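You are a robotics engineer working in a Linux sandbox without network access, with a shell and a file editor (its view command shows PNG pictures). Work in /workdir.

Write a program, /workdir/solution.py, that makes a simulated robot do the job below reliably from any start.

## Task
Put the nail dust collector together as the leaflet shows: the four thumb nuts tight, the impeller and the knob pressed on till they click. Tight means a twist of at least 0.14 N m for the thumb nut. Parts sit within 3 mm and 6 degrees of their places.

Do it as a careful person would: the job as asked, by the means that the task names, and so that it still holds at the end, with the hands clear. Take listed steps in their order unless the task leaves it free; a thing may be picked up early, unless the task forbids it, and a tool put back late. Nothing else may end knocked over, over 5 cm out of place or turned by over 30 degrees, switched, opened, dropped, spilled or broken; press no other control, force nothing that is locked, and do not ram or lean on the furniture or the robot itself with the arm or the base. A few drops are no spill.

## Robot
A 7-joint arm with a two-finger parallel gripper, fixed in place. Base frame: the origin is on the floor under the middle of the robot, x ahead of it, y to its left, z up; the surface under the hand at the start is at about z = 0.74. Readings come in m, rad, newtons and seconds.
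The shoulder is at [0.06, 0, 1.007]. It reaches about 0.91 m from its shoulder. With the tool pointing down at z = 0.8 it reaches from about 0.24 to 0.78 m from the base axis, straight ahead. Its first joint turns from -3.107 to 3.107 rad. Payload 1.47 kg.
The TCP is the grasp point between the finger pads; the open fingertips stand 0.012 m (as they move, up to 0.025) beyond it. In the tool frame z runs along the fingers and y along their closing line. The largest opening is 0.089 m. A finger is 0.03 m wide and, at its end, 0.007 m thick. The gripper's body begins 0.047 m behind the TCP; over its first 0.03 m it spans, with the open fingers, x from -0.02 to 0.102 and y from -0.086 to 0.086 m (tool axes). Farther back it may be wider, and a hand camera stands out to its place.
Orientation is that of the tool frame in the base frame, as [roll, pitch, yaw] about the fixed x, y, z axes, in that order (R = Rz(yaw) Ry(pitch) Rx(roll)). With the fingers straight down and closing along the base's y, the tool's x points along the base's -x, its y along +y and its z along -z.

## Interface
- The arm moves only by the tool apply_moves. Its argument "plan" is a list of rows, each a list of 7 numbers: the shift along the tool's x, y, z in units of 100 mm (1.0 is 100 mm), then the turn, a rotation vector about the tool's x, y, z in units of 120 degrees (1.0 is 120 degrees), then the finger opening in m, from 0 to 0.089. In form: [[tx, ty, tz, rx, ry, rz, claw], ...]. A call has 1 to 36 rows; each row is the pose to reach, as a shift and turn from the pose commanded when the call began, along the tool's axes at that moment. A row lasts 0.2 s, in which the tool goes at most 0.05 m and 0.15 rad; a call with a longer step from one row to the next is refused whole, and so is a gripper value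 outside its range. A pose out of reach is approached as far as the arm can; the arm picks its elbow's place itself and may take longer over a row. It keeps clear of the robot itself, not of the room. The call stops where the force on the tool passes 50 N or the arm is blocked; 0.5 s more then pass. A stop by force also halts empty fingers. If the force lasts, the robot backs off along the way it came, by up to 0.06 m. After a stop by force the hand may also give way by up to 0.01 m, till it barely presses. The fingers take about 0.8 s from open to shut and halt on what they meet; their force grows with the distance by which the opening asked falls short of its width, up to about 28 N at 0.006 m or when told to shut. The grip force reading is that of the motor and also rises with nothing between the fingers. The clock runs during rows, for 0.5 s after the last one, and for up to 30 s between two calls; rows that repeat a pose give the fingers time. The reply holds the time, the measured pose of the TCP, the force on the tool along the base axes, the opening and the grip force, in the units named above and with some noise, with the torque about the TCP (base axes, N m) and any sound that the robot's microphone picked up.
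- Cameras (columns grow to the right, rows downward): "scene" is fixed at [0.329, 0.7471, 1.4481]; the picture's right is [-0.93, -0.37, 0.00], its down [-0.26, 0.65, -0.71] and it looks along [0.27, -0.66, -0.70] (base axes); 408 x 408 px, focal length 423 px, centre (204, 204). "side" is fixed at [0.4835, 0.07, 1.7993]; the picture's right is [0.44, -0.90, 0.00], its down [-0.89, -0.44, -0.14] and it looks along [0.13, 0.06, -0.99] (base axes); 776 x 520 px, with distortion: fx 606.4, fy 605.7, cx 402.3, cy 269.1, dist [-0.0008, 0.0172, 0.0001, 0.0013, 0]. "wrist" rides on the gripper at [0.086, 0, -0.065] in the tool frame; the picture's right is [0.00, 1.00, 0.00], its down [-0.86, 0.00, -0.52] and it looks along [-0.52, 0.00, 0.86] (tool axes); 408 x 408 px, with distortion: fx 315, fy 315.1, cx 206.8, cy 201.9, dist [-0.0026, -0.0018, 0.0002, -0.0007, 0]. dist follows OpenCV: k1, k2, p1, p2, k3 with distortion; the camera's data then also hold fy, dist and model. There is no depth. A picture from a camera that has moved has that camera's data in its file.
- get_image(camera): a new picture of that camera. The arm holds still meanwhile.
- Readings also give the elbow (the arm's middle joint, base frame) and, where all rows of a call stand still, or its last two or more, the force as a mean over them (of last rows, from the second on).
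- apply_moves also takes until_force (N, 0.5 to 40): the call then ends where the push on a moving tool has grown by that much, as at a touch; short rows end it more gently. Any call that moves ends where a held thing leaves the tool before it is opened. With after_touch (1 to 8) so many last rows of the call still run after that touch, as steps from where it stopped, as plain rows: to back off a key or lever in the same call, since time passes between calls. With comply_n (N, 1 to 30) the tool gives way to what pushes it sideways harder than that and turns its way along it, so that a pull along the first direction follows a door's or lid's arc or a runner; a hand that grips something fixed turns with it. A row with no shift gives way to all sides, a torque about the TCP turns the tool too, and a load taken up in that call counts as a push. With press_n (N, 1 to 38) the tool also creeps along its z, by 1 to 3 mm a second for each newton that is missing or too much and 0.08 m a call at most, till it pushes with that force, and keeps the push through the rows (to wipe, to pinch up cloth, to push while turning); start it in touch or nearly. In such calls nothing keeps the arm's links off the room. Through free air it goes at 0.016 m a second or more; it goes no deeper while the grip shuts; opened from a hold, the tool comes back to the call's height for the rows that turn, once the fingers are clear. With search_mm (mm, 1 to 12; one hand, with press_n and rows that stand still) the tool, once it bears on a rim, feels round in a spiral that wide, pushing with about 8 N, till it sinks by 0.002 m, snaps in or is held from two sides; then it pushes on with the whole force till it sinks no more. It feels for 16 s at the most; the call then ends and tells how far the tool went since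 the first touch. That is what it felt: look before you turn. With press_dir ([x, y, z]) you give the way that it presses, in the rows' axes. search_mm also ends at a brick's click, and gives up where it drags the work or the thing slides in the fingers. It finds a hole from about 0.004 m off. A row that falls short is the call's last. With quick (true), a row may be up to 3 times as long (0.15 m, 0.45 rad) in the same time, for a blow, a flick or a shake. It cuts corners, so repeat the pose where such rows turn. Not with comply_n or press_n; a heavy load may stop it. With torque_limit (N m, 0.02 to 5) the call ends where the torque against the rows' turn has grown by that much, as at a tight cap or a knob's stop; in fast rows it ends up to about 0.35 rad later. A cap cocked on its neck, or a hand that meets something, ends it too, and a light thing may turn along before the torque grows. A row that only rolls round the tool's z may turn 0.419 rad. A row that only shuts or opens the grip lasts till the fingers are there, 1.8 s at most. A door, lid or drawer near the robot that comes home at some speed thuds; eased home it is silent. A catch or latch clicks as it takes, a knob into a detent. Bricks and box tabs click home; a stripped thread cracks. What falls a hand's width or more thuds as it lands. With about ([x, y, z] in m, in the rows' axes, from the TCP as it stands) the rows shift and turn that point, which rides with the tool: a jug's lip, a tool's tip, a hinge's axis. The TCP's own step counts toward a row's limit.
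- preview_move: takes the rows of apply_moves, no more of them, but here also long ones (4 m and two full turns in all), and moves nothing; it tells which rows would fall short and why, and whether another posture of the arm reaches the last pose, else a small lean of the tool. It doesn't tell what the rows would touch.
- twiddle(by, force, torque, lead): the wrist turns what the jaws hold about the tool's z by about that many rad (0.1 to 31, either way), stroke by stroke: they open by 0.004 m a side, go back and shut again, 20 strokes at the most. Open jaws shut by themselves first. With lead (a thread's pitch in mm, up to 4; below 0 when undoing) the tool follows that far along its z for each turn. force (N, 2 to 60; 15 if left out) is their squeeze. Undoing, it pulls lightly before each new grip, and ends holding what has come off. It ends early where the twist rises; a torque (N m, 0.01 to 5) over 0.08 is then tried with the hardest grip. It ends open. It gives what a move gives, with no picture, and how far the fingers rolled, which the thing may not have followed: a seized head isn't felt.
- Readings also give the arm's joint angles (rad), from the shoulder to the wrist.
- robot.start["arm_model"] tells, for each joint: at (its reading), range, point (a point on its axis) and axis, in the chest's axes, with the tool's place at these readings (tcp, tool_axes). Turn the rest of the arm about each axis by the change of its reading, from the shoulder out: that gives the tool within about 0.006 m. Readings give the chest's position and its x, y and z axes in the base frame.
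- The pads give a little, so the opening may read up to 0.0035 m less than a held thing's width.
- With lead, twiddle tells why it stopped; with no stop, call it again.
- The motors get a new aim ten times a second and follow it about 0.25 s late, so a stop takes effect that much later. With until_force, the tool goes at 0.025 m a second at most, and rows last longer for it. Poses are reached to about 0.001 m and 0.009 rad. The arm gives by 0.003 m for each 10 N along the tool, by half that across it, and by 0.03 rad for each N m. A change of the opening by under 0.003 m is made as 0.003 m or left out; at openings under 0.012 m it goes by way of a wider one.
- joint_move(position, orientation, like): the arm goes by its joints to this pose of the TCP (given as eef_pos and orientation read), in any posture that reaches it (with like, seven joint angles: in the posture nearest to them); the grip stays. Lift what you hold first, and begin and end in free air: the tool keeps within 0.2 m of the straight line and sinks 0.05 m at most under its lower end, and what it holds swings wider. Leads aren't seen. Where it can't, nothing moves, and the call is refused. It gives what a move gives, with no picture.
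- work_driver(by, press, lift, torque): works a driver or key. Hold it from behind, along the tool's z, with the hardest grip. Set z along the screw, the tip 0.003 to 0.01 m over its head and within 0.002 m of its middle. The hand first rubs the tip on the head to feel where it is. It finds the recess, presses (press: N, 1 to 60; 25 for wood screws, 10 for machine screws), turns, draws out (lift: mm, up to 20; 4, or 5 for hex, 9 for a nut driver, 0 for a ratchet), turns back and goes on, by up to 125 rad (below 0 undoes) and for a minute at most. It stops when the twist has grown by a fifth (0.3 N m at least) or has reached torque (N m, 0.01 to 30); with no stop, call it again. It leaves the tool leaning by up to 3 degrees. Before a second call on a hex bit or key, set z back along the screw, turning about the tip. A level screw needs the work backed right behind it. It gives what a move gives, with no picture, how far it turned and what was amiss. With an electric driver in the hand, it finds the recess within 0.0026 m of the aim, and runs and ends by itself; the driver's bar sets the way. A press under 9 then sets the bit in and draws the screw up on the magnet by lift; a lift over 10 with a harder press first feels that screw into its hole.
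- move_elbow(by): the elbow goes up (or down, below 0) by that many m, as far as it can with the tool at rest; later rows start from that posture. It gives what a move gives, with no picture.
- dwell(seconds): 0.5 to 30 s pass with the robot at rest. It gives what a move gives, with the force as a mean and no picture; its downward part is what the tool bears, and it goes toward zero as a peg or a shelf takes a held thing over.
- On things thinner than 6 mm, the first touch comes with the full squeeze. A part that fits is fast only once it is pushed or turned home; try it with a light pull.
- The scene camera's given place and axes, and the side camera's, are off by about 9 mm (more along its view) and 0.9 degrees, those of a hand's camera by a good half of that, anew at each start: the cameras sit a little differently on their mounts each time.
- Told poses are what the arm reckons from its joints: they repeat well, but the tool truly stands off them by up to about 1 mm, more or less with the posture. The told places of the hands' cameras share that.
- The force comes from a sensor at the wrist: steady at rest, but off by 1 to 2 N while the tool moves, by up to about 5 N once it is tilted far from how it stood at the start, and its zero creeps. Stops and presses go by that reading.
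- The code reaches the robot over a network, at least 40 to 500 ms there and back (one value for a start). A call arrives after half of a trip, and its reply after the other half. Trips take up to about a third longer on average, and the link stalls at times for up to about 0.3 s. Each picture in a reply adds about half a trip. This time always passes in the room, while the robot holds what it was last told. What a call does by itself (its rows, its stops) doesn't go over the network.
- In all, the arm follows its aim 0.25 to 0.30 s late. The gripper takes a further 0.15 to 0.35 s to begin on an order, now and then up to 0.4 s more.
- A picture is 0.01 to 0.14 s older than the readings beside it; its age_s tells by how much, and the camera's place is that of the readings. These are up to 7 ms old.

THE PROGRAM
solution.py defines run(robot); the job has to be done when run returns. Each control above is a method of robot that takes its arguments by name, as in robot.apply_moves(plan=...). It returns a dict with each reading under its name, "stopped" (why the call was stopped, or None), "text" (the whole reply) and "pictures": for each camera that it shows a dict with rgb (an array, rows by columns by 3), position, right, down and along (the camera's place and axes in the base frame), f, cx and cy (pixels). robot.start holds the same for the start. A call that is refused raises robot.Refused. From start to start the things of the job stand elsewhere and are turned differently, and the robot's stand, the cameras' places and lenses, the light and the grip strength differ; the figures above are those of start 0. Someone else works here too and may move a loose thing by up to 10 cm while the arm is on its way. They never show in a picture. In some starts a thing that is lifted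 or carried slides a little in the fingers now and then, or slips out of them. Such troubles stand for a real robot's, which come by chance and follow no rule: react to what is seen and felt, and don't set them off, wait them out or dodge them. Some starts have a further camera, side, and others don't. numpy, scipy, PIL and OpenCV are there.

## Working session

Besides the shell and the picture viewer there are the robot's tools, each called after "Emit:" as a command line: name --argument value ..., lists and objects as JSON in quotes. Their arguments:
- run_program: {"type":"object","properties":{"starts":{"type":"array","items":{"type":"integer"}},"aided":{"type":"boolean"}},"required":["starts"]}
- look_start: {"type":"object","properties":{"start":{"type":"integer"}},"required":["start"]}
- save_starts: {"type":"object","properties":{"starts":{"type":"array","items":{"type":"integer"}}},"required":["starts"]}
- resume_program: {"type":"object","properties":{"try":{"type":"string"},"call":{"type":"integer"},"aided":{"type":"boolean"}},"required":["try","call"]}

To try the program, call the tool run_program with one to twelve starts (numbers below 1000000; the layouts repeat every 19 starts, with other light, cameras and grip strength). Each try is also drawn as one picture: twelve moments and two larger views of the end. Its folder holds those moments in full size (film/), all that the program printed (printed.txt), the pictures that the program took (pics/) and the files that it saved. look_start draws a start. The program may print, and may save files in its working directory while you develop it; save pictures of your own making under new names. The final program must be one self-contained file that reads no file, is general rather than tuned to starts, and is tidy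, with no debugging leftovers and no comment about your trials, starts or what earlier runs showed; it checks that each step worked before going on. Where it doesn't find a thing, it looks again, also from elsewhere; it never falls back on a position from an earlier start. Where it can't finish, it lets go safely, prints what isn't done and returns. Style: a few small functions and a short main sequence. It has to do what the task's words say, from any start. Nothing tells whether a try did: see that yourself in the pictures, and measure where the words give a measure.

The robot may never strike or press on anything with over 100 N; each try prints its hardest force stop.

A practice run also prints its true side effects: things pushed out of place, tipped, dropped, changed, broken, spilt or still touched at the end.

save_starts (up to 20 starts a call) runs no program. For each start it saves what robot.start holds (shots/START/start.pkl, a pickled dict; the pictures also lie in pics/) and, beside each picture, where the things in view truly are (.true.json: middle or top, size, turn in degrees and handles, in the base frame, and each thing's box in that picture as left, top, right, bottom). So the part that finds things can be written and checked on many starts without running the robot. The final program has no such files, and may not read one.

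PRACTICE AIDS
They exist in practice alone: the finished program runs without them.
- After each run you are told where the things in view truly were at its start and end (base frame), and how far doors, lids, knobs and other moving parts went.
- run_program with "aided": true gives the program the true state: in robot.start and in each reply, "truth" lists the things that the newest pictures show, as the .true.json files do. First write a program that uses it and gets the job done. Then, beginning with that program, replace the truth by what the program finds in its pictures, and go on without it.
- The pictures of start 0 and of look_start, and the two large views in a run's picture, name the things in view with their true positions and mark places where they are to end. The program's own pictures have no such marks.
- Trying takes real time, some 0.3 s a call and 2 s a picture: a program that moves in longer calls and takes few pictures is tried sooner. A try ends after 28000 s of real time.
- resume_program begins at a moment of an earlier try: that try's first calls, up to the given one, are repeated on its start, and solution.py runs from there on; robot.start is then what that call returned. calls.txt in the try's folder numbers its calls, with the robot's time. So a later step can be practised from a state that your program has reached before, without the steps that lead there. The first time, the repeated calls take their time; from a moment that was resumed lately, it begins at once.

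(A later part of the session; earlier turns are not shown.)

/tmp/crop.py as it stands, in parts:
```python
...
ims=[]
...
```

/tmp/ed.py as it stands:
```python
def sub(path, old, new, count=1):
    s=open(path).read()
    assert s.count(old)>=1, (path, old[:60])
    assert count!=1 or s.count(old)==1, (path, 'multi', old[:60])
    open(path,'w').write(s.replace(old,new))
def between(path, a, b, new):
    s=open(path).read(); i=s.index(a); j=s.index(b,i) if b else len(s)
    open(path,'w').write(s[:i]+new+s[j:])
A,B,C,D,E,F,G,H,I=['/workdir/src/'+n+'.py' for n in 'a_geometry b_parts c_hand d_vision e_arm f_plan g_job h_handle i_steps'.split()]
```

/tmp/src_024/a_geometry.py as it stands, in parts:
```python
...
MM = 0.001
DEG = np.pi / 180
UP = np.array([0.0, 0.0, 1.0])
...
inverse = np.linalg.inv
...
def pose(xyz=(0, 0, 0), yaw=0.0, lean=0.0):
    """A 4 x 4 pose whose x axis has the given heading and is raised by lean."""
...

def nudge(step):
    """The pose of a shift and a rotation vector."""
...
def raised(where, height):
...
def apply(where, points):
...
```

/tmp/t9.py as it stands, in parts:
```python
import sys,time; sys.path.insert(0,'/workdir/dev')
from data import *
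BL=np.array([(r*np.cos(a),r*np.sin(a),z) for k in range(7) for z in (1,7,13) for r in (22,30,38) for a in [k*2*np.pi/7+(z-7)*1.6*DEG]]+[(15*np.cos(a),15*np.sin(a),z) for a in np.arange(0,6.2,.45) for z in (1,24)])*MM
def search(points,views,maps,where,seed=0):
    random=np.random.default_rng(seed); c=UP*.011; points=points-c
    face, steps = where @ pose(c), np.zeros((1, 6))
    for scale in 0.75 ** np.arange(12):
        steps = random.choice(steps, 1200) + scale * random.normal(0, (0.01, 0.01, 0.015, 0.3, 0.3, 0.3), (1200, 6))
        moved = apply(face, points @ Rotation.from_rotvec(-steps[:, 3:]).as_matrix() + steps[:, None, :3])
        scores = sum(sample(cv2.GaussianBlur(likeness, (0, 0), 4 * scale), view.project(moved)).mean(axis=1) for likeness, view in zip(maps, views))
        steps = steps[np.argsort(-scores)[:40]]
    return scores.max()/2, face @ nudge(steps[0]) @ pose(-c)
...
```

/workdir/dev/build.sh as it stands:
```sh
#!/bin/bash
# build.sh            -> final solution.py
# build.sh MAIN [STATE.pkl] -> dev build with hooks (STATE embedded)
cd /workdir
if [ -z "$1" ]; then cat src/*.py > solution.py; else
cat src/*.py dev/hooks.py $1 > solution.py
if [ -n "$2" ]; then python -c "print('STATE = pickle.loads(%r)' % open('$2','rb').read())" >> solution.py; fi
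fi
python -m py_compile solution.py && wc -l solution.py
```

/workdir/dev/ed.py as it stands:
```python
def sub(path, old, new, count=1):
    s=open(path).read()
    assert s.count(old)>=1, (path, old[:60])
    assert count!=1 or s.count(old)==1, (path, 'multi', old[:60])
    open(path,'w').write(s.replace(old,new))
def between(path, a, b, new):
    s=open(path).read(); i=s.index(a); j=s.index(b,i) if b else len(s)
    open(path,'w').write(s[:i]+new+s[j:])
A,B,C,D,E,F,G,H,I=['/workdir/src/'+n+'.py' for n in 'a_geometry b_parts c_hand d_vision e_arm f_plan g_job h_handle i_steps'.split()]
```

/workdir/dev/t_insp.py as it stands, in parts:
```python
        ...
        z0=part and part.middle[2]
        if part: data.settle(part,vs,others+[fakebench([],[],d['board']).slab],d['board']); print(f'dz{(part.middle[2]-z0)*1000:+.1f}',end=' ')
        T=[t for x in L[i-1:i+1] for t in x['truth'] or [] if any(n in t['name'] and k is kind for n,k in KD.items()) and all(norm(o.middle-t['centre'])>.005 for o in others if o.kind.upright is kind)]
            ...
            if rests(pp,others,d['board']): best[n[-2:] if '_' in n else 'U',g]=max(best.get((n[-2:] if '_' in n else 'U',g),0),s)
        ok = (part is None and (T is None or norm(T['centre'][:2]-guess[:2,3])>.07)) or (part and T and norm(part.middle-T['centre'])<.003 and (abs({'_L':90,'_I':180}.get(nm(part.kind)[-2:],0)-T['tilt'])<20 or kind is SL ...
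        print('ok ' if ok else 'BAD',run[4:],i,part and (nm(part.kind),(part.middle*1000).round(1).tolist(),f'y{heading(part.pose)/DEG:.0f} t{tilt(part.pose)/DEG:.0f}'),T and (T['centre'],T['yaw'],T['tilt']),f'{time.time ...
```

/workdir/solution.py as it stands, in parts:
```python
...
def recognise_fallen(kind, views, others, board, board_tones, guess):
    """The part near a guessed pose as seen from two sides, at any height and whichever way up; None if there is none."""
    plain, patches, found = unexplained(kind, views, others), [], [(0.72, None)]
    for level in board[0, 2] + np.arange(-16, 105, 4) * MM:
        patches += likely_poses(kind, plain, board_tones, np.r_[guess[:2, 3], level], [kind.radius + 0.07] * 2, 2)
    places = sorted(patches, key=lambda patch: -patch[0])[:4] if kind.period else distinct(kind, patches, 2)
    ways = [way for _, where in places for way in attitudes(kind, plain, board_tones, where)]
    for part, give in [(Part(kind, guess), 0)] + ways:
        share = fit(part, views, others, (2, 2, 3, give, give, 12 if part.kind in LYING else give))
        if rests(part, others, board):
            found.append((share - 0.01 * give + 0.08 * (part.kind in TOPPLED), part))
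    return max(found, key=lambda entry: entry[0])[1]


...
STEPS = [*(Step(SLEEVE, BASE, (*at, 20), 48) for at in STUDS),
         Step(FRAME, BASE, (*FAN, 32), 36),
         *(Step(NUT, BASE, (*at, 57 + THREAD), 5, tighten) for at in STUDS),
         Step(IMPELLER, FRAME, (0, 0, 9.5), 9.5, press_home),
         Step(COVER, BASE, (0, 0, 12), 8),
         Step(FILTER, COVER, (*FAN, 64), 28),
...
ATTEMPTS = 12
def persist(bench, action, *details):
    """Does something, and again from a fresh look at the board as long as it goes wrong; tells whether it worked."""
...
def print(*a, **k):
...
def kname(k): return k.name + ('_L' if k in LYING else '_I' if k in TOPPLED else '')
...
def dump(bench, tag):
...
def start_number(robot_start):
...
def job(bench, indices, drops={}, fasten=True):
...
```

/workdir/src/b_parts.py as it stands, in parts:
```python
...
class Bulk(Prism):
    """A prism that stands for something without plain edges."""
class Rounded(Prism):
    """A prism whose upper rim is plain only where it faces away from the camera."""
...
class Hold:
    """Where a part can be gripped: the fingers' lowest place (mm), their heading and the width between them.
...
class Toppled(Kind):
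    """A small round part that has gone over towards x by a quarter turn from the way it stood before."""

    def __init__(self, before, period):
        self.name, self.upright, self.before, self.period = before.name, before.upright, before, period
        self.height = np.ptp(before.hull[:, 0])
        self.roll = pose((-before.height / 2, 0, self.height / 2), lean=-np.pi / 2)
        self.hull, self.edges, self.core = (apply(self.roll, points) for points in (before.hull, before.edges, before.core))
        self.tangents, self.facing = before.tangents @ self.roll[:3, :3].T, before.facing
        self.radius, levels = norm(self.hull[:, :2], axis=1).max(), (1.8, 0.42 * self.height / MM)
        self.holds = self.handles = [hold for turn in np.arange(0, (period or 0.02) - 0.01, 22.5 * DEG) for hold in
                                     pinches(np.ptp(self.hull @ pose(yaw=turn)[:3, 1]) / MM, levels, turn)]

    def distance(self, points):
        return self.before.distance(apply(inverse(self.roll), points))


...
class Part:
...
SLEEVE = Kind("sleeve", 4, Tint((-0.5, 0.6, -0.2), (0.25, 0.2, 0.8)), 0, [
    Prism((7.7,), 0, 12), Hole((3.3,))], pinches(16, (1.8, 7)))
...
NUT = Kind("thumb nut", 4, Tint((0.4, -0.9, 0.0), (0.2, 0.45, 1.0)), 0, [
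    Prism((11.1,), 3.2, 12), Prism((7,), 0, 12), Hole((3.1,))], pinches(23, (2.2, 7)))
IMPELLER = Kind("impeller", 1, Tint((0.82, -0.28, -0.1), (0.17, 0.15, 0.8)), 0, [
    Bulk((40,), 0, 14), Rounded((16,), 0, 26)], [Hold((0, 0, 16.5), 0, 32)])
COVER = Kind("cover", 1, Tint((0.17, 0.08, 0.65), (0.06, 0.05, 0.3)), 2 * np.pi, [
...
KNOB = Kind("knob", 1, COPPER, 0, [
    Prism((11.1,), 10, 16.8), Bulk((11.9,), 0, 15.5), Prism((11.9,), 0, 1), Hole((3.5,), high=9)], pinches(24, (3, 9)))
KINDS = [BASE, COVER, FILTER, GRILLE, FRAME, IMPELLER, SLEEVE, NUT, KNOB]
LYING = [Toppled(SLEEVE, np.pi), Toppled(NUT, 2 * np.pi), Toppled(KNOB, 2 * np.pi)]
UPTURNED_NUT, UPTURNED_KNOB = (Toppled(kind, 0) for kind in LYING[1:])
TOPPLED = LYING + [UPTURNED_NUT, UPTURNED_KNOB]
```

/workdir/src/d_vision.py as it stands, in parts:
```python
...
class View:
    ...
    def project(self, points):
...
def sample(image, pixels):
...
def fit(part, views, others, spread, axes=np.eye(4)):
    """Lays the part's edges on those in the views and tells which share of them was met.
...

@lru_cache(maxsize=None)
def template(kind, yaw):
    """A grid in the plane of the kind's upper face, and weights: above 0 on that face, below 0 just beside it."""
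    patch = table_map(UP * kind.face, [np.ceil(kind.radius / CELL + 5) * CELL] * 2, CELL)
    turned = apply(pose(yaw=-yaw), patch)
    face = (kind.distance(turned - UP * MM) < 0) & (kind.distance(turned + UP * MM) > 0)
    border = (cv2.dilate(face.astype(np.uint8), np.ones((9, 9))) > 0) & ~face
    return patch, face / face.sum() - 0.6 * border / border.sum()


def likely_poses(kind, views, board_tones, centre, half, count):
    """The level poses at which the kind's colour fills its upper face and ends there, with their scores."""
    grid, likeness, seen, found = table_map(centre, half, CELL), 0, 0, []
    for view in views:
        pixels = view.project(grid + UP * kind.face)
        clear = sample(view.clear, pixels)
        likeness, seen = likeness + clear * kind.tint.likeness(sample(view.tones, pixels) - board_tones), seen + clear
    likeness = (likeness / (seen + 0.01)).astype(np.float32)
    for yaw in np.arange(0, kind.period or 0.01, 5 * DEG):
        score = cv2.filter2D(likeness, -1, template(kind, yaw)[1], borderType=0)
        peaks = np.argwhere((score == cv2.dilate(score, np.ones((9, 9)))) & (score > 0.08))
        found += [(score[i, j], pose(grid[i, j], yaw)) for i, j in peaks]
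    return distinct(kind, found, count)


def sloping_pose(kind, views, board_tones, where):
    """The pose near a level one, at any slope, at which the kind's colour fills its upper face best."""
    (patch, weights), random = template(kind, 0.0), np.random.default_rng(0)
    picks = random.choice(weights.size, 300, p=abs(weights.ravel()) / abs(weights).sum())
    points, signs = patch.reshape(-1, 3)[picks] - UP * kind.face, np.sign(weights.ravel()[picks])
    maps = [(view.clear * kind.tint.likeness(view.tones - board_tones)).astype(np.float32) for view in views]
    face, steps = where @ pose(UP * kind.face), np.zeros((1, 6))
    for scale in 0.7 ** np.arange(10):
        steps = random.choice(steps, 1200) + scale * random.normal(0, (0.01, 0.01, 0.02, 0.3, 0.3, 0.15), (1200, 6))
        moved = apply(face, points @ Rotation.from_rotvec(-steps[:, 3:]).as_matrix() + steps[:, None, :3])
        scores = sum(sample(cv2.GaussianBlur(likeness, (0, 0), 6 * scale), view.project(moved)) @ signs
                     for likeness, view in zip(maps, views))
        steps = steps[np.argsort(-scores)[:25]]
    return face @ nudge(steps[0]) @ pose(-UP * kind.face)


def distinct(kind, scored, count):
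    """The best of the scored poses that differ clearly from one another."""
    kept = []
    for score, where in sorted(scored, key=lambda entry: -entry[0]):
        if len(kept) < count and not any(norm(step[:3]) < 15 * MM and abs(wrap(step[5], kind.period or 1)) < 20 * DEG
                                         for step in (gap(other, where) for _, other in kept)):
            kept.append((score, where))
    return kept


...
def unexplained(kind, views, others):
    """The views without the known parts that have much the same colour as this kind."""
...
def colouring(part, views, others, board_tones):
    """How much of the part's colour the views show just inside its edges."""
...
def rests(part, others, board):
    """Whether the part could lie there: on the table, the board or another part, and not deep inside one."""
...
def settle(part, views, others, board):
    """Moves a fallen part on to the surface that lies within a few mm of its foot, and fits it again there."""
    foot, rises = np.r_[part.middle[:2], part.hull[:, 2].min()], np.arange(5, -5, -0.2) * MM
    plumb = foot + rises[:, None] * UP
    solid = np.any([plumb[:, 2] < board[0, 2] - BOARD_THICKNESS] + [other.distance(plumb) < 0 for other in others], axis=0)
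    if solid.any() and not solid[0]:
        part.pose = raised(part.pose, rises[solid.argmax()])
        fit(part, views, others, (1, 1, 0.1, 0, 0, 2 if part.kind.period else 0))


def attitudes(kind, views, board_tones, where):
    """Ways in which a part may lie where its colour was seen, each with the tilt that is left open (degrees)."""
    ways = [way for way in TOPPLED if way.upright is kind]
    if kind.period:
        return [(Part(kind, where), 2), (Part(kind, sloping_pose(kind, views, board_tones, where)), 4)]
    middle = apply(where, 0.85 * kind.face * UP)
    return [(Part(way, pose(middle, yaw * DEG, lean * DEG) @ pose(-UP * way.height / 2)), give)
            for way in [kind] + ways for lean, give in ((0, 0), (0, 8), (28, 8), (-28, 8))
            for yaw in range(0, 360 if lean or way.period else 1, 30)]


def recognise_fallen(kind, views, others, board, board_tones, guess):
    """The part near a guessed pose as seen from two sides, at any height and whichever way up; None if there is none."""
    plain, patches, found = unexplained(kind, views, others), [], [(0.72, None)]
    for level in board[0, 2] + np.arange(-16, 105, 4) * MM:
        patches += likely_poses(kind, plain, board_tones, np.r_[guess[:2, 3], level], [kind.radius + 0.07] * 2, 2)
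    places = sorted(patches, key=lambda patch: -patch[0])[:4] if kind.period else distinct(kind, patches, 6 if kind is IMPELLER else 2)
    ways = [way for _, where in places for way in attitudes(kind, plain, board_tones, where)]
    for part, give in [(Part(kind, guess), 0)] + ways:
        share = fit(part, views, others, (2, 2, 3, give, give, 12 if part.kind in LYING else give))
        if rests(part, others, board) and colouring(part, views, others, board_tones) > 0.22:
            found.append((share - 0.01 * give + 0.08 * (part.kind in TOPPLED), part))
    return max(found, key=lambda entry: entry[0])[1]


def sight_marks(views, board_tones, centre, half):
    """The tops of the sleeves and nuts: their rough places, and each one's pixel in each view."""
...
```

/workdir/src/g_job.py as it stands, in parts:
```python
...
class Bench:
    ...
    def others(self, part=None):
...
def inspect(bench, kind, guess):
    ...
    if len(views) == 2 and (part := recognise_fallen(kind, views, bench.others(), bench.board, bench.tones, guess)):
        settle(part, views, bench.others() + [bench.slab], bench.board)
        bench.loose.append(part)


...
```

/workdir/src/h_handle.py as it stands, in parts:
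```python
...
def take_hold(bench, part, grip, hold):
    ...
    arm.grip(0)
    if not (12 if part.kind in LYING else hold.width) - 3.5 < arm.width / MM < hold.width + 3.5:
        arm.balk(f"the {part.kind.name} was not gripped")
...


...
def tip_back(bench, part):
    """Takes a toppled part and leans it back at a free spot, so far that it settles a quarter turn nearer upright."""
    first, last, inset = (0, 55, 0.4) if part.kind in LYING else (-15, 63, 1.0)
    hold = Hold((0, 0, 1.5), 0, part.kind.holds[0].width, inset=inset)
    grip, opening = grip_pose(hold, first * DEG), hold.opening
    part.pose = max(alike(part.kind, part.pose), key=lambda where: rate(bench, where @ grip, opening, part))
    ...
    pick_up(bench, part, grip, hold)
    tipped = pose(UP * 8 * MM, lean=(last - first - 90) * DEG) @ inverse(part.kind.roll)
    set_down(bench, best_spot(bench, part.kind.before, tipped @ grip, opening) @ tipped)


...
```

```bash
cd /workdir && python - <<'EOF'
s=open('/tmp/t9.py').read()
s=s.replace("def search(points","NEG=np.array([(r*np.cos(a),r*np.sin(a),7) for k in range(7) for r,o in ((30,.5),(38,.4),(38,.6),(46,0),(46,.33),(46,.67)) for a in [(k+o)*2*np.pi/7]])*MM\nW=np.r_[np.full(len(BL),1/len(BL)),np.full(len(NEG),-.7/len(NEG))]; BL=np.vstack([BL,NEG])\ndef search(points").replace(".mean(axis=1) for"," @ W for").replace("**.3","**EX").replace("from data import *","from data import *\nEX=float(sys.argv.pop(1))")
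open('/tmp/t9.py','w').write(s)
EOF
python /tmp/t9.py .3 024_start1:60 024_start1:65 024_start1:72 024_start4:104 024_start8:50 024_start7:39| awk 'NR%9<6';  python /tmp/t9.py 1 024_start1:60 024_start1:65 024_start4:104 024_start8:50 | awk 'NR%9<6'
```

```text
024_start1:60 [0.606, 0.33, 0.812] 24
    0.78 [0.605 0.331 0.81 ] 22 1.0 0.4s
    0.76 [0.601 0.334 0.8  ] 158 0.0 0.4s
    0.78 [0.604 0.331 0.81 ] 23 1.0 0.4s
    0.76 [0.601 0.334 0.8  ] 157 0.0 0.4s
    0.76 [0.601 0.334 0.8  ] 158 0.0 0.4s
024_start1:65 [0.606, 0.33, 0.812] 24
    0.74 [0.605 0.331 0.812] 18 0.95 0.4s
    0.71 [0.603 0.334 0.8  ] 162 0.0 0.3s
    0.74 [0.605 0.331 0.811] 18 0.95 0.3s
    0.71 [0.603 0.334 0.8  ] 162 0.0 0.3s
    0.71 [0.603 0.334 0.8  ] 162 0.0 0.3s
024_start1:72 [0.606, 0.33, 0.812] 24
    0.75 [0.605 0.331 0.812] 21 0.96 0.4s
    0.72 [0.602 0.334 0.801] 159 0.0 0.3s
    0.75 [0.605 0.331 0.812] 20 0.95 0.3s
    0.72 [0.602 0.334 0.801] 159 0.0 0.3s
    0.72 [0.602 0.334 0.8  ] 160 0.0 0.3s
024_start4:104 [0.571, 0.255, 0.769] 13
    0.86 [0.571 0.254 0.767] 13 0.98 0.3s
    0.84 [0.574 0.254 0.756] 168 0.0 0.3s
    0.86 [0.571 0.255 0.767] 12 0.98 0.3s
    0.84 [0.574 0.254 0.756] 169 0.0 0.3s
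    0.84 [0.574 0.254 0.756] 168 0.0 0.3s
024_start8:50 [0.514, 0.245, 0.763] 173
    0.85 [0.511 0.244 0.775] 7 0.24 0.4s
    0.86 [0.513 0.244 0.764] 174 0.0 0.3s
    0.85 [0.511 0.244 0.775] 7 0.2 0.4s
    0.86 [0.513 0.244 0.764] 174 0.0 0.3s
    0.86 [0.513 0.244 0.764] 174 0.0 0.3s
024_start7:39 [0.629, 0.273, 0.792] 112
    0.26 [0.588 0.296 0.734] 29 0.28 0.4s
    0.26 [0.596 0.288 0.738] 134 0.0 0.3s
    0.26 [0.589 0.296 0.735] 28 0.23 0.4s
    0.26 [0.598 0.289 0.744] 139 0.0 0.4s
    0.26 [0.6   0.287 0.748] 138 0.0 0.4s
024_start1:60 [0.606, 0.33, 0.812] 24
    0.63 [0.604 0.331 0.811] 23 1.0 0.4s
    0.6 [0.601 0.335 0.8  ] 156 0.0 0.4s
    0.63 [0.604 0.331 0.81 ] 23 1.0 0.4s
    0.6 [0.601 0.335 0.8  ] 156 0.0 0.4s
    0.6 [0.601 0.334 0.8  ] 157 0.0 0.4s
024_start1:65 [0.606, 0.33, 0.812] 24
    0.59 [0.605 0.331 0.811] 19 0.95 0.4s
    0.56 [0.603 0.333 0.8  ] 162 0.0 0.3s
    0.59 [0.605 0.33  0.811] 19 0.95 0.4s
    0.55 [0.603 0.334 0.801] 161 0.0 0.3s
    0.55 [0.603 0.332 0.802] 165 0.0 0.4s
024_start4:104 [0.571, 0.255, 0.769] 13
    0.77 [0.571 0.255 0.767] 13 1.0 0.4s
    0.74 [0.574 0.253 0.756] 167 0.0 0.4s
    0.77 [0.571 0.254 0.767] 13 1.0 0.4s
    0.74 [0.574 0.254 0.756] 168 0.0 0.4s
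    0.74 [0.574 0.254 0.755] 167 0.0 0.3s
024_start8:50 [0.514, 0.245, 0.763] 173
    0.72 [0.512 0.244 0.775] 7 0.25 0.4s
    0.73 [0.513 0.244 0.763] 173 0.0 0.4s
    0.72 [0.511 0.244 0.774] 8 0.24 0.4s
    0.73 [0.513 0.244 0.764] 173 0.0 0.4s
    0.73 [0.513 0.244 0.763] 173 0.0 0.4s
```

```bash
cd /workdir && cat > /tmp/e1.py <<'EOF'
exec(open('/workdir/dev/ed.py').read())
sub(B,'''    Bulk((40,), 0, 14), Rounded((16,), 0, 26)]''','''    Bulk((40,), 0.5, 14), Rounded((16,), 0, 26)]''')
sub(B,'''    """A small round part that has gone over towards x by a quarter turn from the way it stood before."""

    def __init__(self, before, period):
        self.name, self.upright, self.before, self.period = before.name, before.upright, before, period
''','''    """A round part that has gone over towards x by a quarter turn from the way it stood before.

    swing holds the hand's lean (degrees) before and after tipping it back."""

    def __init__(self, before, period, swing):
        self.name, self.upright, self.before, self.period, self.swing = before.name, before.upright, before, period, swing
''')
between(B,'LYING = [','TOPPLED = ','''LYING = [Toppled(SLEEVE, np.pi, (0, 55)), Toppled(NUT, 2 * np.pi, (0, 55)), Toppled(KNOB, 2 * np.pi, (0, 55)),
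         Toppled(IMPELLER, 2 * np.pi, (13, 63))]
UPTURNED_NUT, UPTURNED_KNOB, UPTURNED_IMPELLER = (Toppled(kind, 0, (-15, 63)) for kind in LYING[1:])
''')
sub(B,'TOPPLED = LYING + [UPTURNED_NUT, UPTURNED_KNOB]','TOPPLED = LYING + [UPTURNED_NUT, UPTURNED_KNOB, UPTURNED_IMPELLER]')
between(D,'def sloping_pose(','def distinct(','''@lru_cache(maxsize=None)
def probes(kind):
    """Points that show the kind's colour and points beside them that do not, with weights above and below 0."""
    if kind is IMPELLER:
        blades = [(radius, (z - 7) / 32, z) for radius in (22, 30, 38) for z in (1, 7, 13)]
        hub, gaps = list(product([15], (0, 0.5), (1, 24))), [(30, 0.5, 7), *product([38, 46], (0.4, 0.6), [7]), (46, 0, 7)]
        points = [apply(pose(yaw=(blade + share) * 2 * np.pi / 7), np.array([radius, 0, z]) * MM)
                  for radius, share, z in blades + hub + gaps for blade in range(7)]
        return np.array(points), np.repeat([1, -1.5], [7 * len(blades + hub), 7 * len(gaps)])
    patch, weights = template(kind, 0.0)
    picks = np.random.default_rng(0).choice(weights.size, 300, p=abs(weights.ravel()) / abs(weights).sum())
    return patch.reshape(-1, 3)[picks], np.sign(weights.ravel()[picks])


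def sloping_pose(kind, views, board_tones, where):
    """The pose near a given one, at any slope, at which the kind's colour fills its outline best."""
    (points, weights), random = probes(kind), np.random.default_rng(0)
    maps = [(view.clear * kind.tint.likeness(view.tones - board_tones)).astype(np.float32) for view in views]
    face, steps = where @ pose(UP * kind.face), np.zeros((1, 6))
    for scale in 0.72 ** np.arange(11):
        steps = random.choice(steps, 1200) + scale * random.normal(0, (0.01, 0.01, 0.02, 0.3, 0.3, 0.2), (1200, 6))
        moved = (points - UP * kind.face) @ Rotation.from_rotvec(-steps[:, 3:]).as_matrix() + steps[:, None, :3]
        scores = sum(sample(cv2.GaussianBlur(likeness, (0, 0), 5 * scale), view.project(apply(face, moved))) @ weights
                     for likeness, view in zip(maps, views))
        steps = steps[np.argsort(-scores)[:30]]
    return face @ nudge(steps[0]) @ pose(-UP * kind.face)


''')
between(D,'def attitudes(','def recognise_fallen(','''def leaning(kind, middle, yaw, lean):
    return Part(kind, pose(middle, yaw, lean) @ pose(-UP * kind.height / 2))


def attitudes(kind, views, board_tones, where):
    """Ways in which a part may lie where its colour was seen, each with the tilt that is left open (degrees)."""
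    ways, middle, found = [kind] + [way for way in TOPPLED if way.upright is kind], apply(where, 0.85 * kind.face * UP), []
    if kind.period:
        return [(Part(kind, where), 2), (Part(kind, sloping_pose(kind, views, board_tones, where)), 4)]
    if kind is not IMPELLER:
        return [(leaning(way, middle, yaw * DEG, lean * DEG), give) for way in ways
                for lean, give in ((0, 0), (0, 8), (28, 8), (-28, 8)) for yaw in range(0, 360 if lean or way.period else 1, 30)]
    for yaw, lean in np.multiply([(0, 0), (0, 180), *product((0, 90, 180, 270), [110])], DEG):
        part = Part(kind, sloping_pose(kind, views, board_tones, leaning(kind, middle, yaw, lean).pose))
        x, y, z = part.pose[:3, 2]
        quarters = round(np.arccos(z) / (np.pi / 2))
        lean = quarters * np.pi / 2 - np.arccos(z)
        found.append((leaning(ways[quarters], part.middle, np.arctan2(y, x), lean * (abs(lean) > 6 * DEG)), 0))
    return found


''')
sub(D,'distinct(kind, patches, 6 if kind is IMPELLER else 2)','distinct(kind, patches, 2)')
sub(D,'''(2, 2, 3, give, give, 12 if part.kind in LYING else give))''','''(2, 2, 3, give, give, 12 if part.kind in LYING[:3] else give))''')
between(H,'''    first, last, inset = (0, 55''','''    grip, opening = grip_pose''','''    first, last = part.kind.swing
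    level, inset = max(1.5, part.kind.height / (2 * MM) - 10.5), 1.0 if first else 0.4
    hold = Hold((0, 0, level), 0, part.kind.holds[0].width, inset=inset)
''')
sub(H,'''    tipped = pose(UP * 8 * MM, lean=(last - first - 90) * DEG) @ inverse(part.kind.roll)
''','''    tipped = pose(lean=(last - first - 90) * DEG) @ inverse(part.kind.roll)
    tipped = raised(tipped, max(8 * MM, -apply(tipped, part.kind.hull)[:, 2].min()))
''')
sub(H,'''(12 if part.kind in LYING else hold.width)''','''(12 if part.kind in TOPPLED else hold.width)''')
EOF
python /tmp/e1.py; sed -i "s/^N={k.name:k for k in KINDS}.*/N=NAMES/" dev/t_insp.py; python dev/t_insp.py 024_start1:60:65:67:72 024_start4:99:104:106:111:113 024_start8:50:52:59:61 024_start7:39:41:46:48:55:57 | sed 's/, /,/g'; grep -l "inspect#.* impeller.*-> impeller" runs/02[013]*/calls.log
```

```text
dz-0.4 BAD start1 60 ('impeller',[604.3,330.9,810.3],'y-46 t23') ([0.606,0.33,0.812],-114.0,24) 6s
dz+0.7 BAD start1 65 ('impeller',[605.0,330.6,811.0],'y-54 t19') ([0.606,0.33,0.812],-114.0,24) 5s
dz+0.0 BAD start1 67 ('impeller_I',[605.2,330.0,810.5],'y129 t19') ([0.606,0.33,0.812],-114.0,24) 6s
dz+1.8 BAD start1 72 ('impeller',[605.1,332.5,812.1],'y-50 t20') ([0.606,0.33,0.812],-114.0,24) 5s
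dz-4.8 BAD start4 99 ('impeller_I',[570.0,254.4,763.5],'y-15 t13') ([0.571,0.255,0.769],-107.0,13) 5s
dz+0.4 ok  start4 104 ('impeller',[571.8,254.6,768.6],'y158 t13') ([0.571,0.255,0.769],-107.0,13) 5s
dz+0.0 ok  start4 106 ('impeller',[571.8,254.4,768.3],'y160 t13') ([0.571,0.255,0.769],-107.0,13) 5s
dz+0.2 ok  start4 111 ('impeller',[571.9,254.5,768.6],'y159 t13') ([0.571,0.255,0.769],-107.0,13) 5s
dz+0.5 ok  start4 113 ('impeller',[571.9,254.5,768.7],'y157 t13') ([0.571,0.255,0.769],-107.0,13) 5s
dz-0.8 ok  start8 50 ('impeller_I',[513.4,243.8,764.3],'y3 t7') ([0.514,0.245,0.763],129.0,173) 5s
dz-0.6 ok  start8 52 ('impeller_I',[513.6,243.7,764.3],'y1 t7') ([0.514,0.245,0.763],129.0,173) 5s
dz-0.8 ok  start8 59 ('impeller_I',[513.5,243.9,764.3],'y4 t7') ([0.514,0.245,0.763],129.0,173) 5s
dz-0.8 ok  start8 61 ('impeller_I',[513.7,244.0,764.5],'y9 t8') ([0.514,0.245,0.763],129.0,173) 5s
BAD start7 39 None ([0.629,0.273,0.792],132.0,112) 5s
BAD start7 41 None ([0.629,0.273,0.792],132.0,112) 5s
BAD start7 46 None ([0.629,0.273,0.792],132.0,112) 5s
BAD start7 48 None ([0.629,0.273,0.792],132.0,112) 5s
BAD start7 55 None ([0.629,0.273,0.792],132.0,112) 5s
ok  start7 57 None ([0.629,0.273,0.792],132.0,112) 5s
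runs/023_start120/calls.log
```

```bash
cd /workdir && cat > /tmp/e1.py <<'EOF'
exec(open('/workdir/dev/ed.py').read())
between(D,'def attitudes(','def sight_marks(','''def attitudes(kind, views, board_tones, where):
    """Ways in which a part may lie where its colour was seen, each with the spread that is left open."""
    ways, middle, found = [kind] + [way for way in TOPPLED if way.upright is kind], apply(where, 0.85 * kind.face * UP), []
    if kind.period:
        return [(Part(kind, where), (2, 2, 3, 2, 2, 2)),
                (Part(kind, sloping_pose(kind, views, board_tones, where)), (2, 2, 3, 4, 4, 4))]
    if kind is not IMPELLER:
        return [(leaning(way, middle, yaw * DEG, lean * DEG), (2, 2, 3, give, give, 12 if way.period else give))
                for way in ways for lean, give in ((0, 0), (0, 8), (28, 8), (-28, 8))
                for yaw in range(0, 360 if lean or way.period else 1, 30)]
    for yaw, lean in np.multiply([(0, 0), (0, 180), *product((0, 90, 180, 270), [110])], DEG):
        part = Part(kind, sloping_pose(kind, views, board_tones, leaning(kind, middle, yaw, lean).pose))
        x, y, z = part.pose[:3, 2]
        quarters = round(np.arccos(z) / (np.pi / 2))
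        lean = quarters * np.pi / 2 - np.arccos(z)
        found.append((leaning(ways[quarters], part.middle, np.arctan2(y, x), lean * (abs(lean) > 6 * DEG)), (1, 1, 1, 0, 0, 0)))
    return found


def recognise_fallen(kind, views, others, board, board_tones, guess):
    """The part near a guessed pose as seen from two sides, at any height and whichever way up; None if there is none."""
    plain, patches, found = unexplained(kind, views, others), [], [(0.72, None)]
    for level in board[0, 2] + np.arange(-16, 105, 4) * MM:
        patches += likely_poses(kind, plain, board_tones, np.r_[guess[:2, 3], level], [kind.radius + 0.07] * 2, 2)
    places = sorted(patches, key=lambda patch: -patch[0])[:4] if kind.period else distinct(kind, patches, 2)
    ways = [way for _, where in places for way in attitudes(kind, plain, board_tones, where)]
    for part, spread in [(Part(kind, guess), (2, 2, 3, 0, 0, 0))] * (kind is not IMPELLER) + ways:
        share = fit(part, views, others, spread)
        if rests(part, others, board) and colouring(part, views, others, board_tones) > 0.22:
            found.append((share - 0.01 * spread[3] + 0.08 * (part.kind in TOPPLED), part))
    return max(found, key=lambda entry: entry[0])[1]


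''')
EOF
python /tmp/e1.py; grep "inspect#.* impeller" runs/023_start120/calls.log | cut -c1-100;  python dev/t_insp.py 024_start1:60:67 024_start4:99:104 024_start8:50:52:59 023_start120:$(grep "inspect#.* impeller" runs/023_start120/calls.log | sed -E 's/.*#([0-9]+) .*/\1/' | tr '\n' ':')0 | sed 's/, /,/g'
```

```text
   inspect#54 impeller at [0.719, 0.169, 0.79] -> None 0s
   inspect#59 impeller at [0.577, 0.311, 0.748] -> impeller [0.5727, 0.3086, 0.7612] y0 t0 truth[0.5
dz-0.4 BAD start1 60 ('impeller',[604.3,330.9,810.3],'y-46 t23') ([0.606,0.33,0.812],-114.0,24) 5s
dz+0.4 BAD start1 67 ('impeller',[605.6,329.7,812.0],'y-53 t20') ([0.606,0.33,0.812],-114.0,24) 5s
dz-0.2 ok  start4 99 ('impeller',[572.1,254.6,768.3],'y162 t13') ([0.571,0.255,0.769],-107.0,13) 5s
dz+0.5 ok  start4 104 ('impeller',[571.8,254.7,768.7],'y158 t13') ([0.571,0.255,0.769],-107.0,13) 4s
dz-0.6 ok  start8 50 ('impeller_I',[513.4,243.8,764.3],'y3 t7') ([0.514,0.245,0.763],129.0,173) 4s
dz-0.5 ok  start8 52 ('impeller_I',[513.6,243.7,764.3],'y1 t7') ([0.514,0.245,0.763],129.0,173) 4s
dz-0.6 ok  start8 59 ('impeller_I',[513.5,243.7,764.3],'y-3 t7') ([0.514,0.245,0.763],129.0,173) 4s
ok  start120 54 None ([0.572,0.31,0.761],14.0,0) 0s
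dz-0.2 ok  start120 59 ('impeller',[572.6,308.5,761.0],'y56 t0') ([0.572,0.31,0.761],14.0,0) 5s
```

```bash
cd /workdir && args=""; for s in 1 4 6 11 12 13 15 16 17; do ids=$(grep -E "inspect#[0-9]+ (fan|cover|filter|grille).*-> [a-z]" runs/024_start$s/calls.log | sed -E 's/.*#([0-9]+) .*/\1/' | tr '\n' ':'); args="$args 024_start$s:${ids}0"; done; set -- $args; (python dev/t_insp.py $1 $2 $3 $4 > /tmp/o1 &  python dev/t_insp.py $5 $6 $7 $8 $9 024_start15:111:113:120:122:129 > /tmp/o2; wait); cat /tmp/o1 /tmp/o2 | sed 's/, /,/g' | cut -c1-130
```

```text
dz+0.0 ok  start1 30 ('fan frame',[586.9,416.3,781.7],'y-2 t13') ([0.589,0.415,0.782],-91.0,13) 8s
dz+0.1 BAD start1 42 ('fan frame',[616.5,334.0,802.8],'y1 t31') ([0.618,0.333,0.803],-89.0,31) 8s
dz-0.7 ok  start1 49 ('fan frame',[547.2,443.6,770.5],'y3 t12') ([0.549,0.443,0.771],3.0,12) 8s
dz-0.0 ok  start4 35 ('fan frame',[661.8,192.7,790.2],'y6 t11') ([0.661,0.194,0.79],6.0,11) 8s
dz+0.0 BAD start4 81 ('fan frame',[638.5,254.5,813.7],'y9 t62') ([0.637,0.255,0.814],92.0,62) 7s
dz-0.1 ok  start4 88 ('fan frame',[659.2,192.0,787.9],'y86 t9') ([0.658,0.193,0.788],86.0,9) 8s
dz+1.4 ok  start6 28 ('fan frame',[690.7,243.7,786.0],'y31 t17') ([0.691,0.244,0.786],-58.0,17) 8s
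dz-0.2 BAD start11 36 ('cover',[629.3,350.5,824.5],'y-160 t22') ([0.631,0.351,0.825],-160.0,22) 14s
dz+0.0 ok  start11 46 ('cover',[633.3,290.1,819.2],'y-106 t11') ([0.635,0.291,0.82],-106.0,11) 13s
dz+0.0 ok  start11 56 ('cover',[627.3,298.6,818.9],'y-100 t10') ([0.629,0.299,0.82],-100.0,10) 13s
dz+0.0 ok  start11 72 ('filter',[649.1,71.2,757.1],'y148 t0') ([0.651,0.072,0.758],-32.0,0) 6s
dz+0.3 ok  start11 78 ('filter',[640.3,173.3,867.3],'y30 t5') ([0.642,0.174,0.868],30.0,5) 6s
dz+0.0 ok  start11 85 ('filter',[616.6,252.4,862.3],'y87 t0') ([0.618,0.253,0.863],87.0,0) 7s
ok  start11 95 None ([0.541,0.096,0.764],-91.0,6) 6s
dz+0.0 ok  start12 38 ('cover',[632.3,171.9,825.3],'y-95 t18') ([0.632,0.171,0.826],-95.0,18) 14s
dz+0.0 ok  start13 50 ('cover',[689.5,185.4,820.5],'y-84 t10') ([0.69,0.185,0.82],-84.0,10) 14s
dz+0.0 ok  start15 51 ('filter',[721.0,128.6,865.1],'y72 t15') ([0.722,0.128,0.867],72.0,15) 7s
dz+0.0 ok  start15 58 ('filter',[719.8,124.4,867.3],'y89 t16') ([0.721,0.124,0.868],89.0,16) 7s
dz-0.9 ok  start15 65 ('filter',[726.4,79.5,867.4],'y91 t6') ([0.728,0.08,0.869],91.0,6) 7s
ok  start15 76 None ([0.683,-0.004,0.758],90.0,0) 8s
ok  start15 82 None ([0.683,-0.004,0.758],90.0,0) 7s
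dz+0.5 ok  start15 93 ('grille',[681.4,-3.8,757.5],'y90 t0') ([0.683,-0.004,0.758],90.0,0) 7s
dz+4.2 BAD start15 99 ('grille',[708.5,95.2,871.9],'y91 t9') ([0.709,0.094,0.868],91.0,9) 7s
ok  start15 138 None ([0.679,0.028,0.808],88.0,66) 7s
dz-1.6 BAD start16 42 ('filter',[733.3,42.2,865.4],'y90 t5') ([0.735,0.042,0.868],-90.0,5) 7s
dz-1.2 BAD start16 49 ('filter',[663.6,196.5,860.4],'y84 t0') ([0.665,0.196,0.863],-96.0,0) 7s
dz-0.4 ok  start16 64 ('grille',[632.0,-76.0,766.5],'y86 t10') ([0.634,-0.076,0.768],-94.0,10) 8s
dz+4.2 BAD start16 78 ('grille',[703.8,45.9,871.8],'y90 t9') ([0.705,0.044,0.869],-89.0,9) 7s
ok  start16 85 None ([0.613,-0.165,0.758],-90.0,0) 7s
dz+0.0 ok  start17 51 ('grille',[703.2,120.5,867.0],'y88 t7') ([0.703,0.119,0.866],-92.0,7) 6s
dz-0.9 ok  start17 63 ('grille',[669.2,-9.5,765.9],'y94 t6') ([0.67,-0.011,0.766],-86.0,6) 6s
dz-2.0 ok  start17 70 ('grille',[699.6,82.6,868.3],'y88 t6') ([0.701,0.082,0.87],-92.0,7) 6s
BAD start15 111 None ([0.679,0.028,0.808],88.0,66) 6s
BAD start15 113 None ([0.679,0.028,0.808],88.0,66) 6s
BAD start15 120 None ([0.679,0.028,0.808],88.0,66) 6s
BAD start15 122 None ([0.679,0.028,0.808],88.0,66) 6s
BAD start15 129 None ([0.679,0.028,0.808],88.0,66) 6s
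```

```bash
cd /workdir && cat > /tmp/e1.py <<'EOF'
exec(open('/workdir/dev/ed.py').read())
sub(D,'''        return [(Part(kind, where), (2, 2, 3, 2, 2, 2)),
                (Part(kind, sloping_pose(kind, views, board_tones, where)), (2, 2, 3, 4, 4, 4))]
''','''        starts = [where @ nudge([0, 0, 0, x, y, 0]) for x, y in ((0, 0), (1, 0), (-1, 0), (0, 1), (0, -1))]
        return [(Part(kind, where), (2, 2, 3, 2, 2, 2))] + [
            (Part(kind, sloping_pose(kind, views, board_tones, start)), (2, 2, 3, 4, 4, 4)) for start in starts]
''')
sub(G,'''        settle(part, views, bench.others() + [bench.slab], bench.board)
''','''        if kind.radius < 20 * MM:
            settle(part, views, bench.others() + [bench.slab], bench.board)
''')
sub(D,'''"""Moves a fallen part on''','''"""Moves a small fallen part on''')
EOF
python /tmp/e1.py; sed -i 's/        if part: data.settle/        if part and kind.radius<.02: data.settle/' dev/t_insp.py; (python dev/t_insp.py 024_start15:111:113:120:122:129:138 > /tmp/o1 &  python dev/t_insp.py 024_start4:56:58:60:65:67:79 > /tmp/o2; wait); cat /tmp/o1 /tmp/o2 | sed 's/, /,/g' | cut -c1-130; rm -f v/a.png; python dev/crop.py 300 4 024_start15:{110,111,119,120}:0.679,0.028,0.808 024_start4:{55,56,64,65}:0.637,0.255,0.814
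```

```text
BAD start15 111 None ([0.679,0.028,0.808],88.0,66) 25s
BAD start15 113 None ([0.679,0.028,0.808],88.0,66) 24s
BAD start15 120 None ([0.679,0.028,0.808],88.0,66) 28s
BAD start15 122 None ([0.679,0.028,0.808],88.0,66) 25s
BAD start15 129 None ([0.679,0.028,0.808],88.0,66) 26s
ok  start15 138 None ([0.679,0.028,0.808],88.0,66) 25s
BAD start4 56 ('fan frame',[638.1,254.2,813.8],'y9 t62') ([0.637,0.255,0.814],92.0,62) 28s
BAD start4 58 ('fan frame',[638.2,254.4,813.8],'y9 t62') ([0.637,0.255,0.814],92.0,62) 26s
BAD start4 60 None ([0.637,0.255,0.814],92.0,62) 28s
BAD start4 65 ('fan frame',[638.1,254.5,813.9],'y9 t62') ([0.637,0.255,0.814],92.0,62) 30s
BAD start4 67 None ([0.637,0.255,0.814],92.0,62) 28s
BAD start4 79 None ([0.637,0.255,0.814],92.0,62) 25s
```

View /workdir/v/a.png

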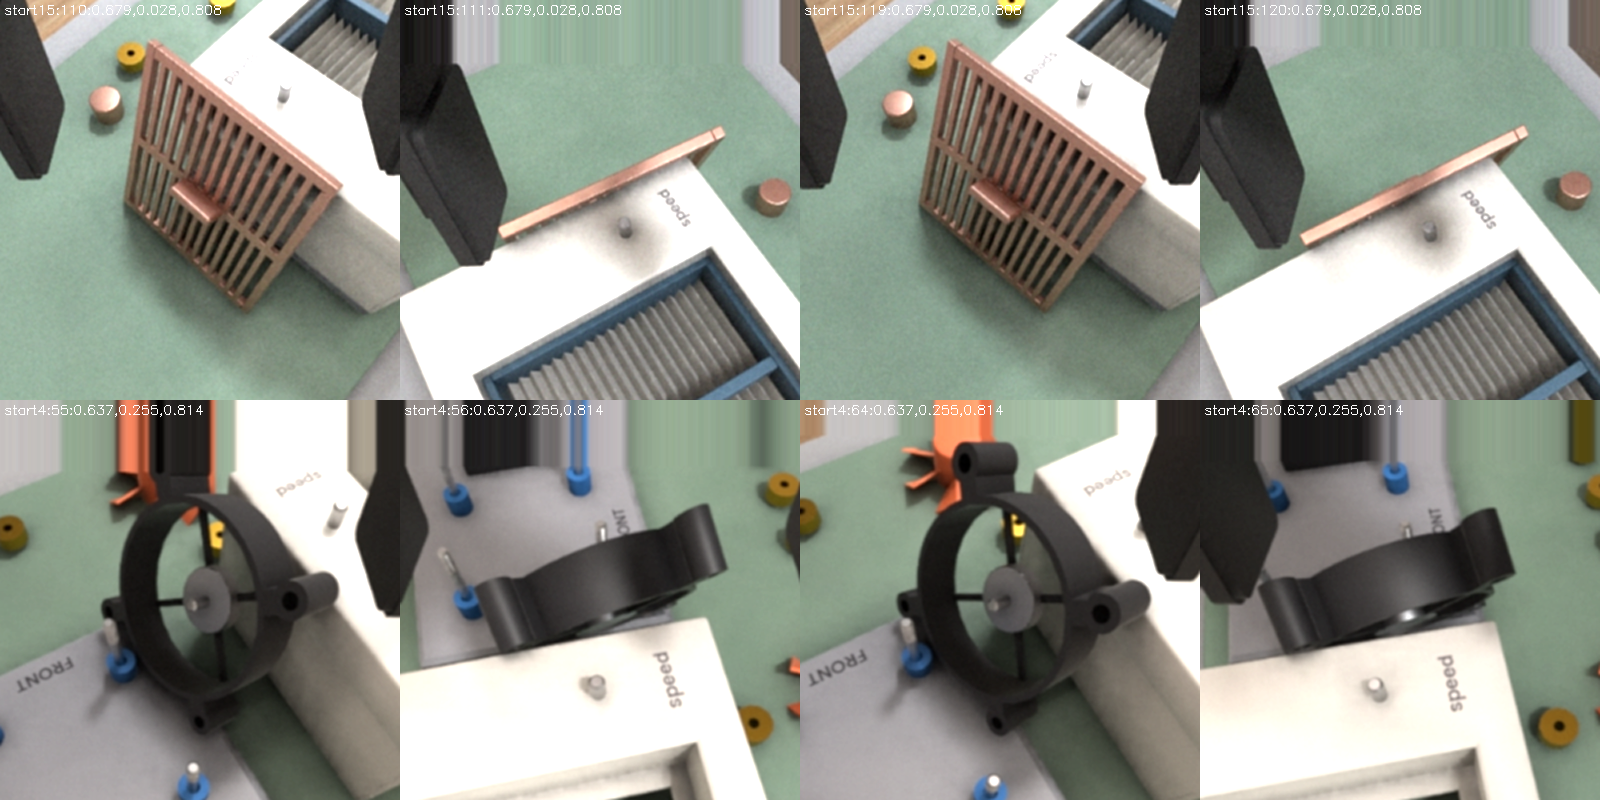

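```bash
cd /workdir && cat > /tmp/e1.py <<'EOF'
exec(open('/workdir/dev/ed.py').read())
sub(D,'''    places = sorted(patches, key=lambda patch: -patch[0])[:4] if kind.period else distinct(kind, patches, 2)
    ways = [way for _, where in places for way in attitudes(kind, plain, board_tones, where)]
''','''    ways = [way for _, where in distinct(kind, patches, 2) for way in attitudes(kind, plain, board_tones, where)]
''')
EOF
python /tmp/e1.py; sed -i "s/abs({'_L':90,'_I':180}.get(nm(part.kind)\[-2:\],0)-T\['tilt'\])<20/abs({'_L':90,'_I':180}.get(nm(part.kind)[-2:],tilt(part.pose)\/DEG)-T['tilt'])<(20 if part.kind.radius<.02 or '_' in nm(part.kind) else 5)/" dev/t_insp.py; args=""; for s in 024_start{1,4,6,11,12,13,15,16,17} 023_start{120,126,127,129}; do ids=$(grep -E "inspect#[0-9]+ (fan|cover|filter|grille).*-> [a-z]" runs/$s/calls.log | sed -E 's/.*#([0-9]+) .*/\1/' | tr '\n' ':'); args="$args $s:${ids}0"; done; set -- $args; (python dev/t_insp.py $1 $2 $3 $4 $5 024_start4:56:58:65 > /tmp/o1 &  python dev/t_insp.py $6 $7 $8 $9 ${10} ${11} ${12} ${13} > /tmp/o2; wait); cat /tmp/o1 /tmp/o2 | grep -c "ok "; cat /tmp/o1 /tmp/o2 | grep BAD| sed 's/, /,/g' | cut -c1-130; tail -5 /tmp/o2 | cut -c1-140
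```

```text
39
BAD start4 56 None ([0.637,0.255,0.814],92.0,62) 13s
ok  start120 84 ('filter', [762.2, -126.3, 758.5], 'y89 t0') ([0.762, -0.126, 0.758], 89.0, 0) 13s
ok  start126 64 ('cover', [659.7, 319.1, 797.7], 'y-103 t0') ([0.66, 0.32, 0.799], -103.0, 0) 19s
ok  start127 74 ('grille', [573.7, -111.2, 757.3], 'y159 t0') ([0.575, -0.109, 0.758], -21.0, 0) 11s
ok  start127 85 ('grille', [574.1, -111.3, 757.7], 'y159 t0') ([0.575, -0.109, 0.758], -21.0, 0) 11s
ok  start129 70 ('filter', [731.7, -61.1, 757.5], 'y-2 t0') ([0.732, -0.06, 0.758], -2.0, 0) 10s
```

```bash
cd /workdir && cat > dev/m12.py <<'EOF'
DROPS = {}; RNG = [None]; SPAN = {SLEEVE: (.45, .95), NUT: (.45, .95), KNOB: (.45, .95)}
_insert = insert
def insert(bench, step, goal):
    key = STEPS.index(next(s for s in STEPS if s.seat == step.seat and s.kind is step.kind))
    if DROPS.get(key, 0) > 0:
        DROPS[key] -= 1; SPY.drop = RNG[0].uniform(*SPAN.get(step.kind, (.58, .9))); print('drop', step.kind.name, round(SPY.drop, 2), file=SPY.f)
    _insert(bench, step, goal)
_fetch = fetch; LOST = [0]
def fetch(bench, kind, seat):
    LOST[0] = 0 if any(p.kind.upright is kind for p in bench.loose) else LOST[0] + 1
    if LOST[0] > 1: raise RuntimeError('lost')
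    return _fetch(bench, kind, seat)
_tb = tip_back
def tip_back(bench, part): print('>> tip_back', kname(part.kind), file=SPY.f); _tb(bench, part)
_ra = rearrange
def rearrange(bench, part, yaw): print('>> rearrange', kname(part.kind), file=SPY.f); _ra(bench, part, yaw)
def dev_main(bench):
    global ATTEMPTS
    n = start_number(SPY.start); ATTEMPTS = 16; CAP[0] = 3400; RNG[0] = np.random.default_rng(n + SEED)
    drops, steps = PLANS[WHICH[n]]; DROPS.update(drops)
    persist(bench, get_ready); dump(bench, 'r')
    job(bench, steps, fasten=False)
PLANS = dict(i=({9: 8}, [0, 1, 2, 3, 4, 9]), c=({10: 4, 11: 1, 12: 3, 13: 5}, [0, 1, 2, 3, 4, 9, 10, 11, 12, 13]), s=({0: 3, 1: 3, 2: 4, 3: 4}, [0, 1, 2, 3]),
             n=({4: 2, 5: 3, 6: 3, 7: 3, 8: 3}, [0, 1, 2, 3, 4, 5, 6, 7, 8]), k=({13: 9}, [10, 11, 12, 13]))
SEED = 0
WHICH = {1: 'i', 4: 'i', 7: 'i', 8: 'i', 3: 'i', 12: 'c', 13: 'c', 5: 's', 18: 's', 6: 'n', 15: 'n', 10: 'k'}
EOF
dev/build.sh dev/m12.py && python -c "
import ast;ast.parse(open('/workdir/solution.py').read())" && cat dev/t_plan.py | head -20 && timeout 500 python dev/t_plan.py 12 2>&1 | tail -20 | cut -c1-150
```

```text
1562 solution.py
import sys,time; sys.path.insert(0,'/workdir/dev')
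from data import *
from layouts import layout
BASES={0:(.718,.102),2:(.768,.302),3:(.718,.202),5:(.718,.202),6:(.718,.152),7:(.668,.152),10:(.668,.102),13:(.718,.152),17:(.718,.152),18:(.618,.302)}
def world(s):
    L=layout(s); P=[p for p in map(tpart,[t for t in L if 'size' not in t or t['size'][0]<.6]) if p]
    if not any(p.kind is BASE for p in P): P.append(Part(BASE,pose((*BASES[s],.748),-np.pi/2)))
    base=[p for p in P if p.kind is BASE][0]; c=base.pose[:3,3]-(.065,0,0); c[2]=.748
    return fakebench([base],[p for p in P if p is not base],[c-(.165,.345,0),c+(.165,.345,0)])
if __name__=='__main__':
  for s in map(int,sys.argv[1:]):
    b=world(s); out=f'{s}: '; t=time.time()
    for st in STEPS:
        k=st.kind; seat=st.place(b); c=sorted([p for p in b.loose if p.kind is k],key=lambda p:norm(p.middle-seat[:3,3]))
        if not c: out+=' none'; b.built.append(Part(k,seat)); continue
        for p in c:
            r=plan_grip(b,p,[seat])
            if r: break
        if r is None: out+=f' {k.name[:3]}:FAIL'
        else:
12:  sle:0 sle:0 sle:0 sle:0 fan:0/h3 thu:0[0,150] thu:0[0,150] thu:0[0,150] thu:0[0,150] imp:0 cov:0 fil:0 gri:0 kno:0 6
```

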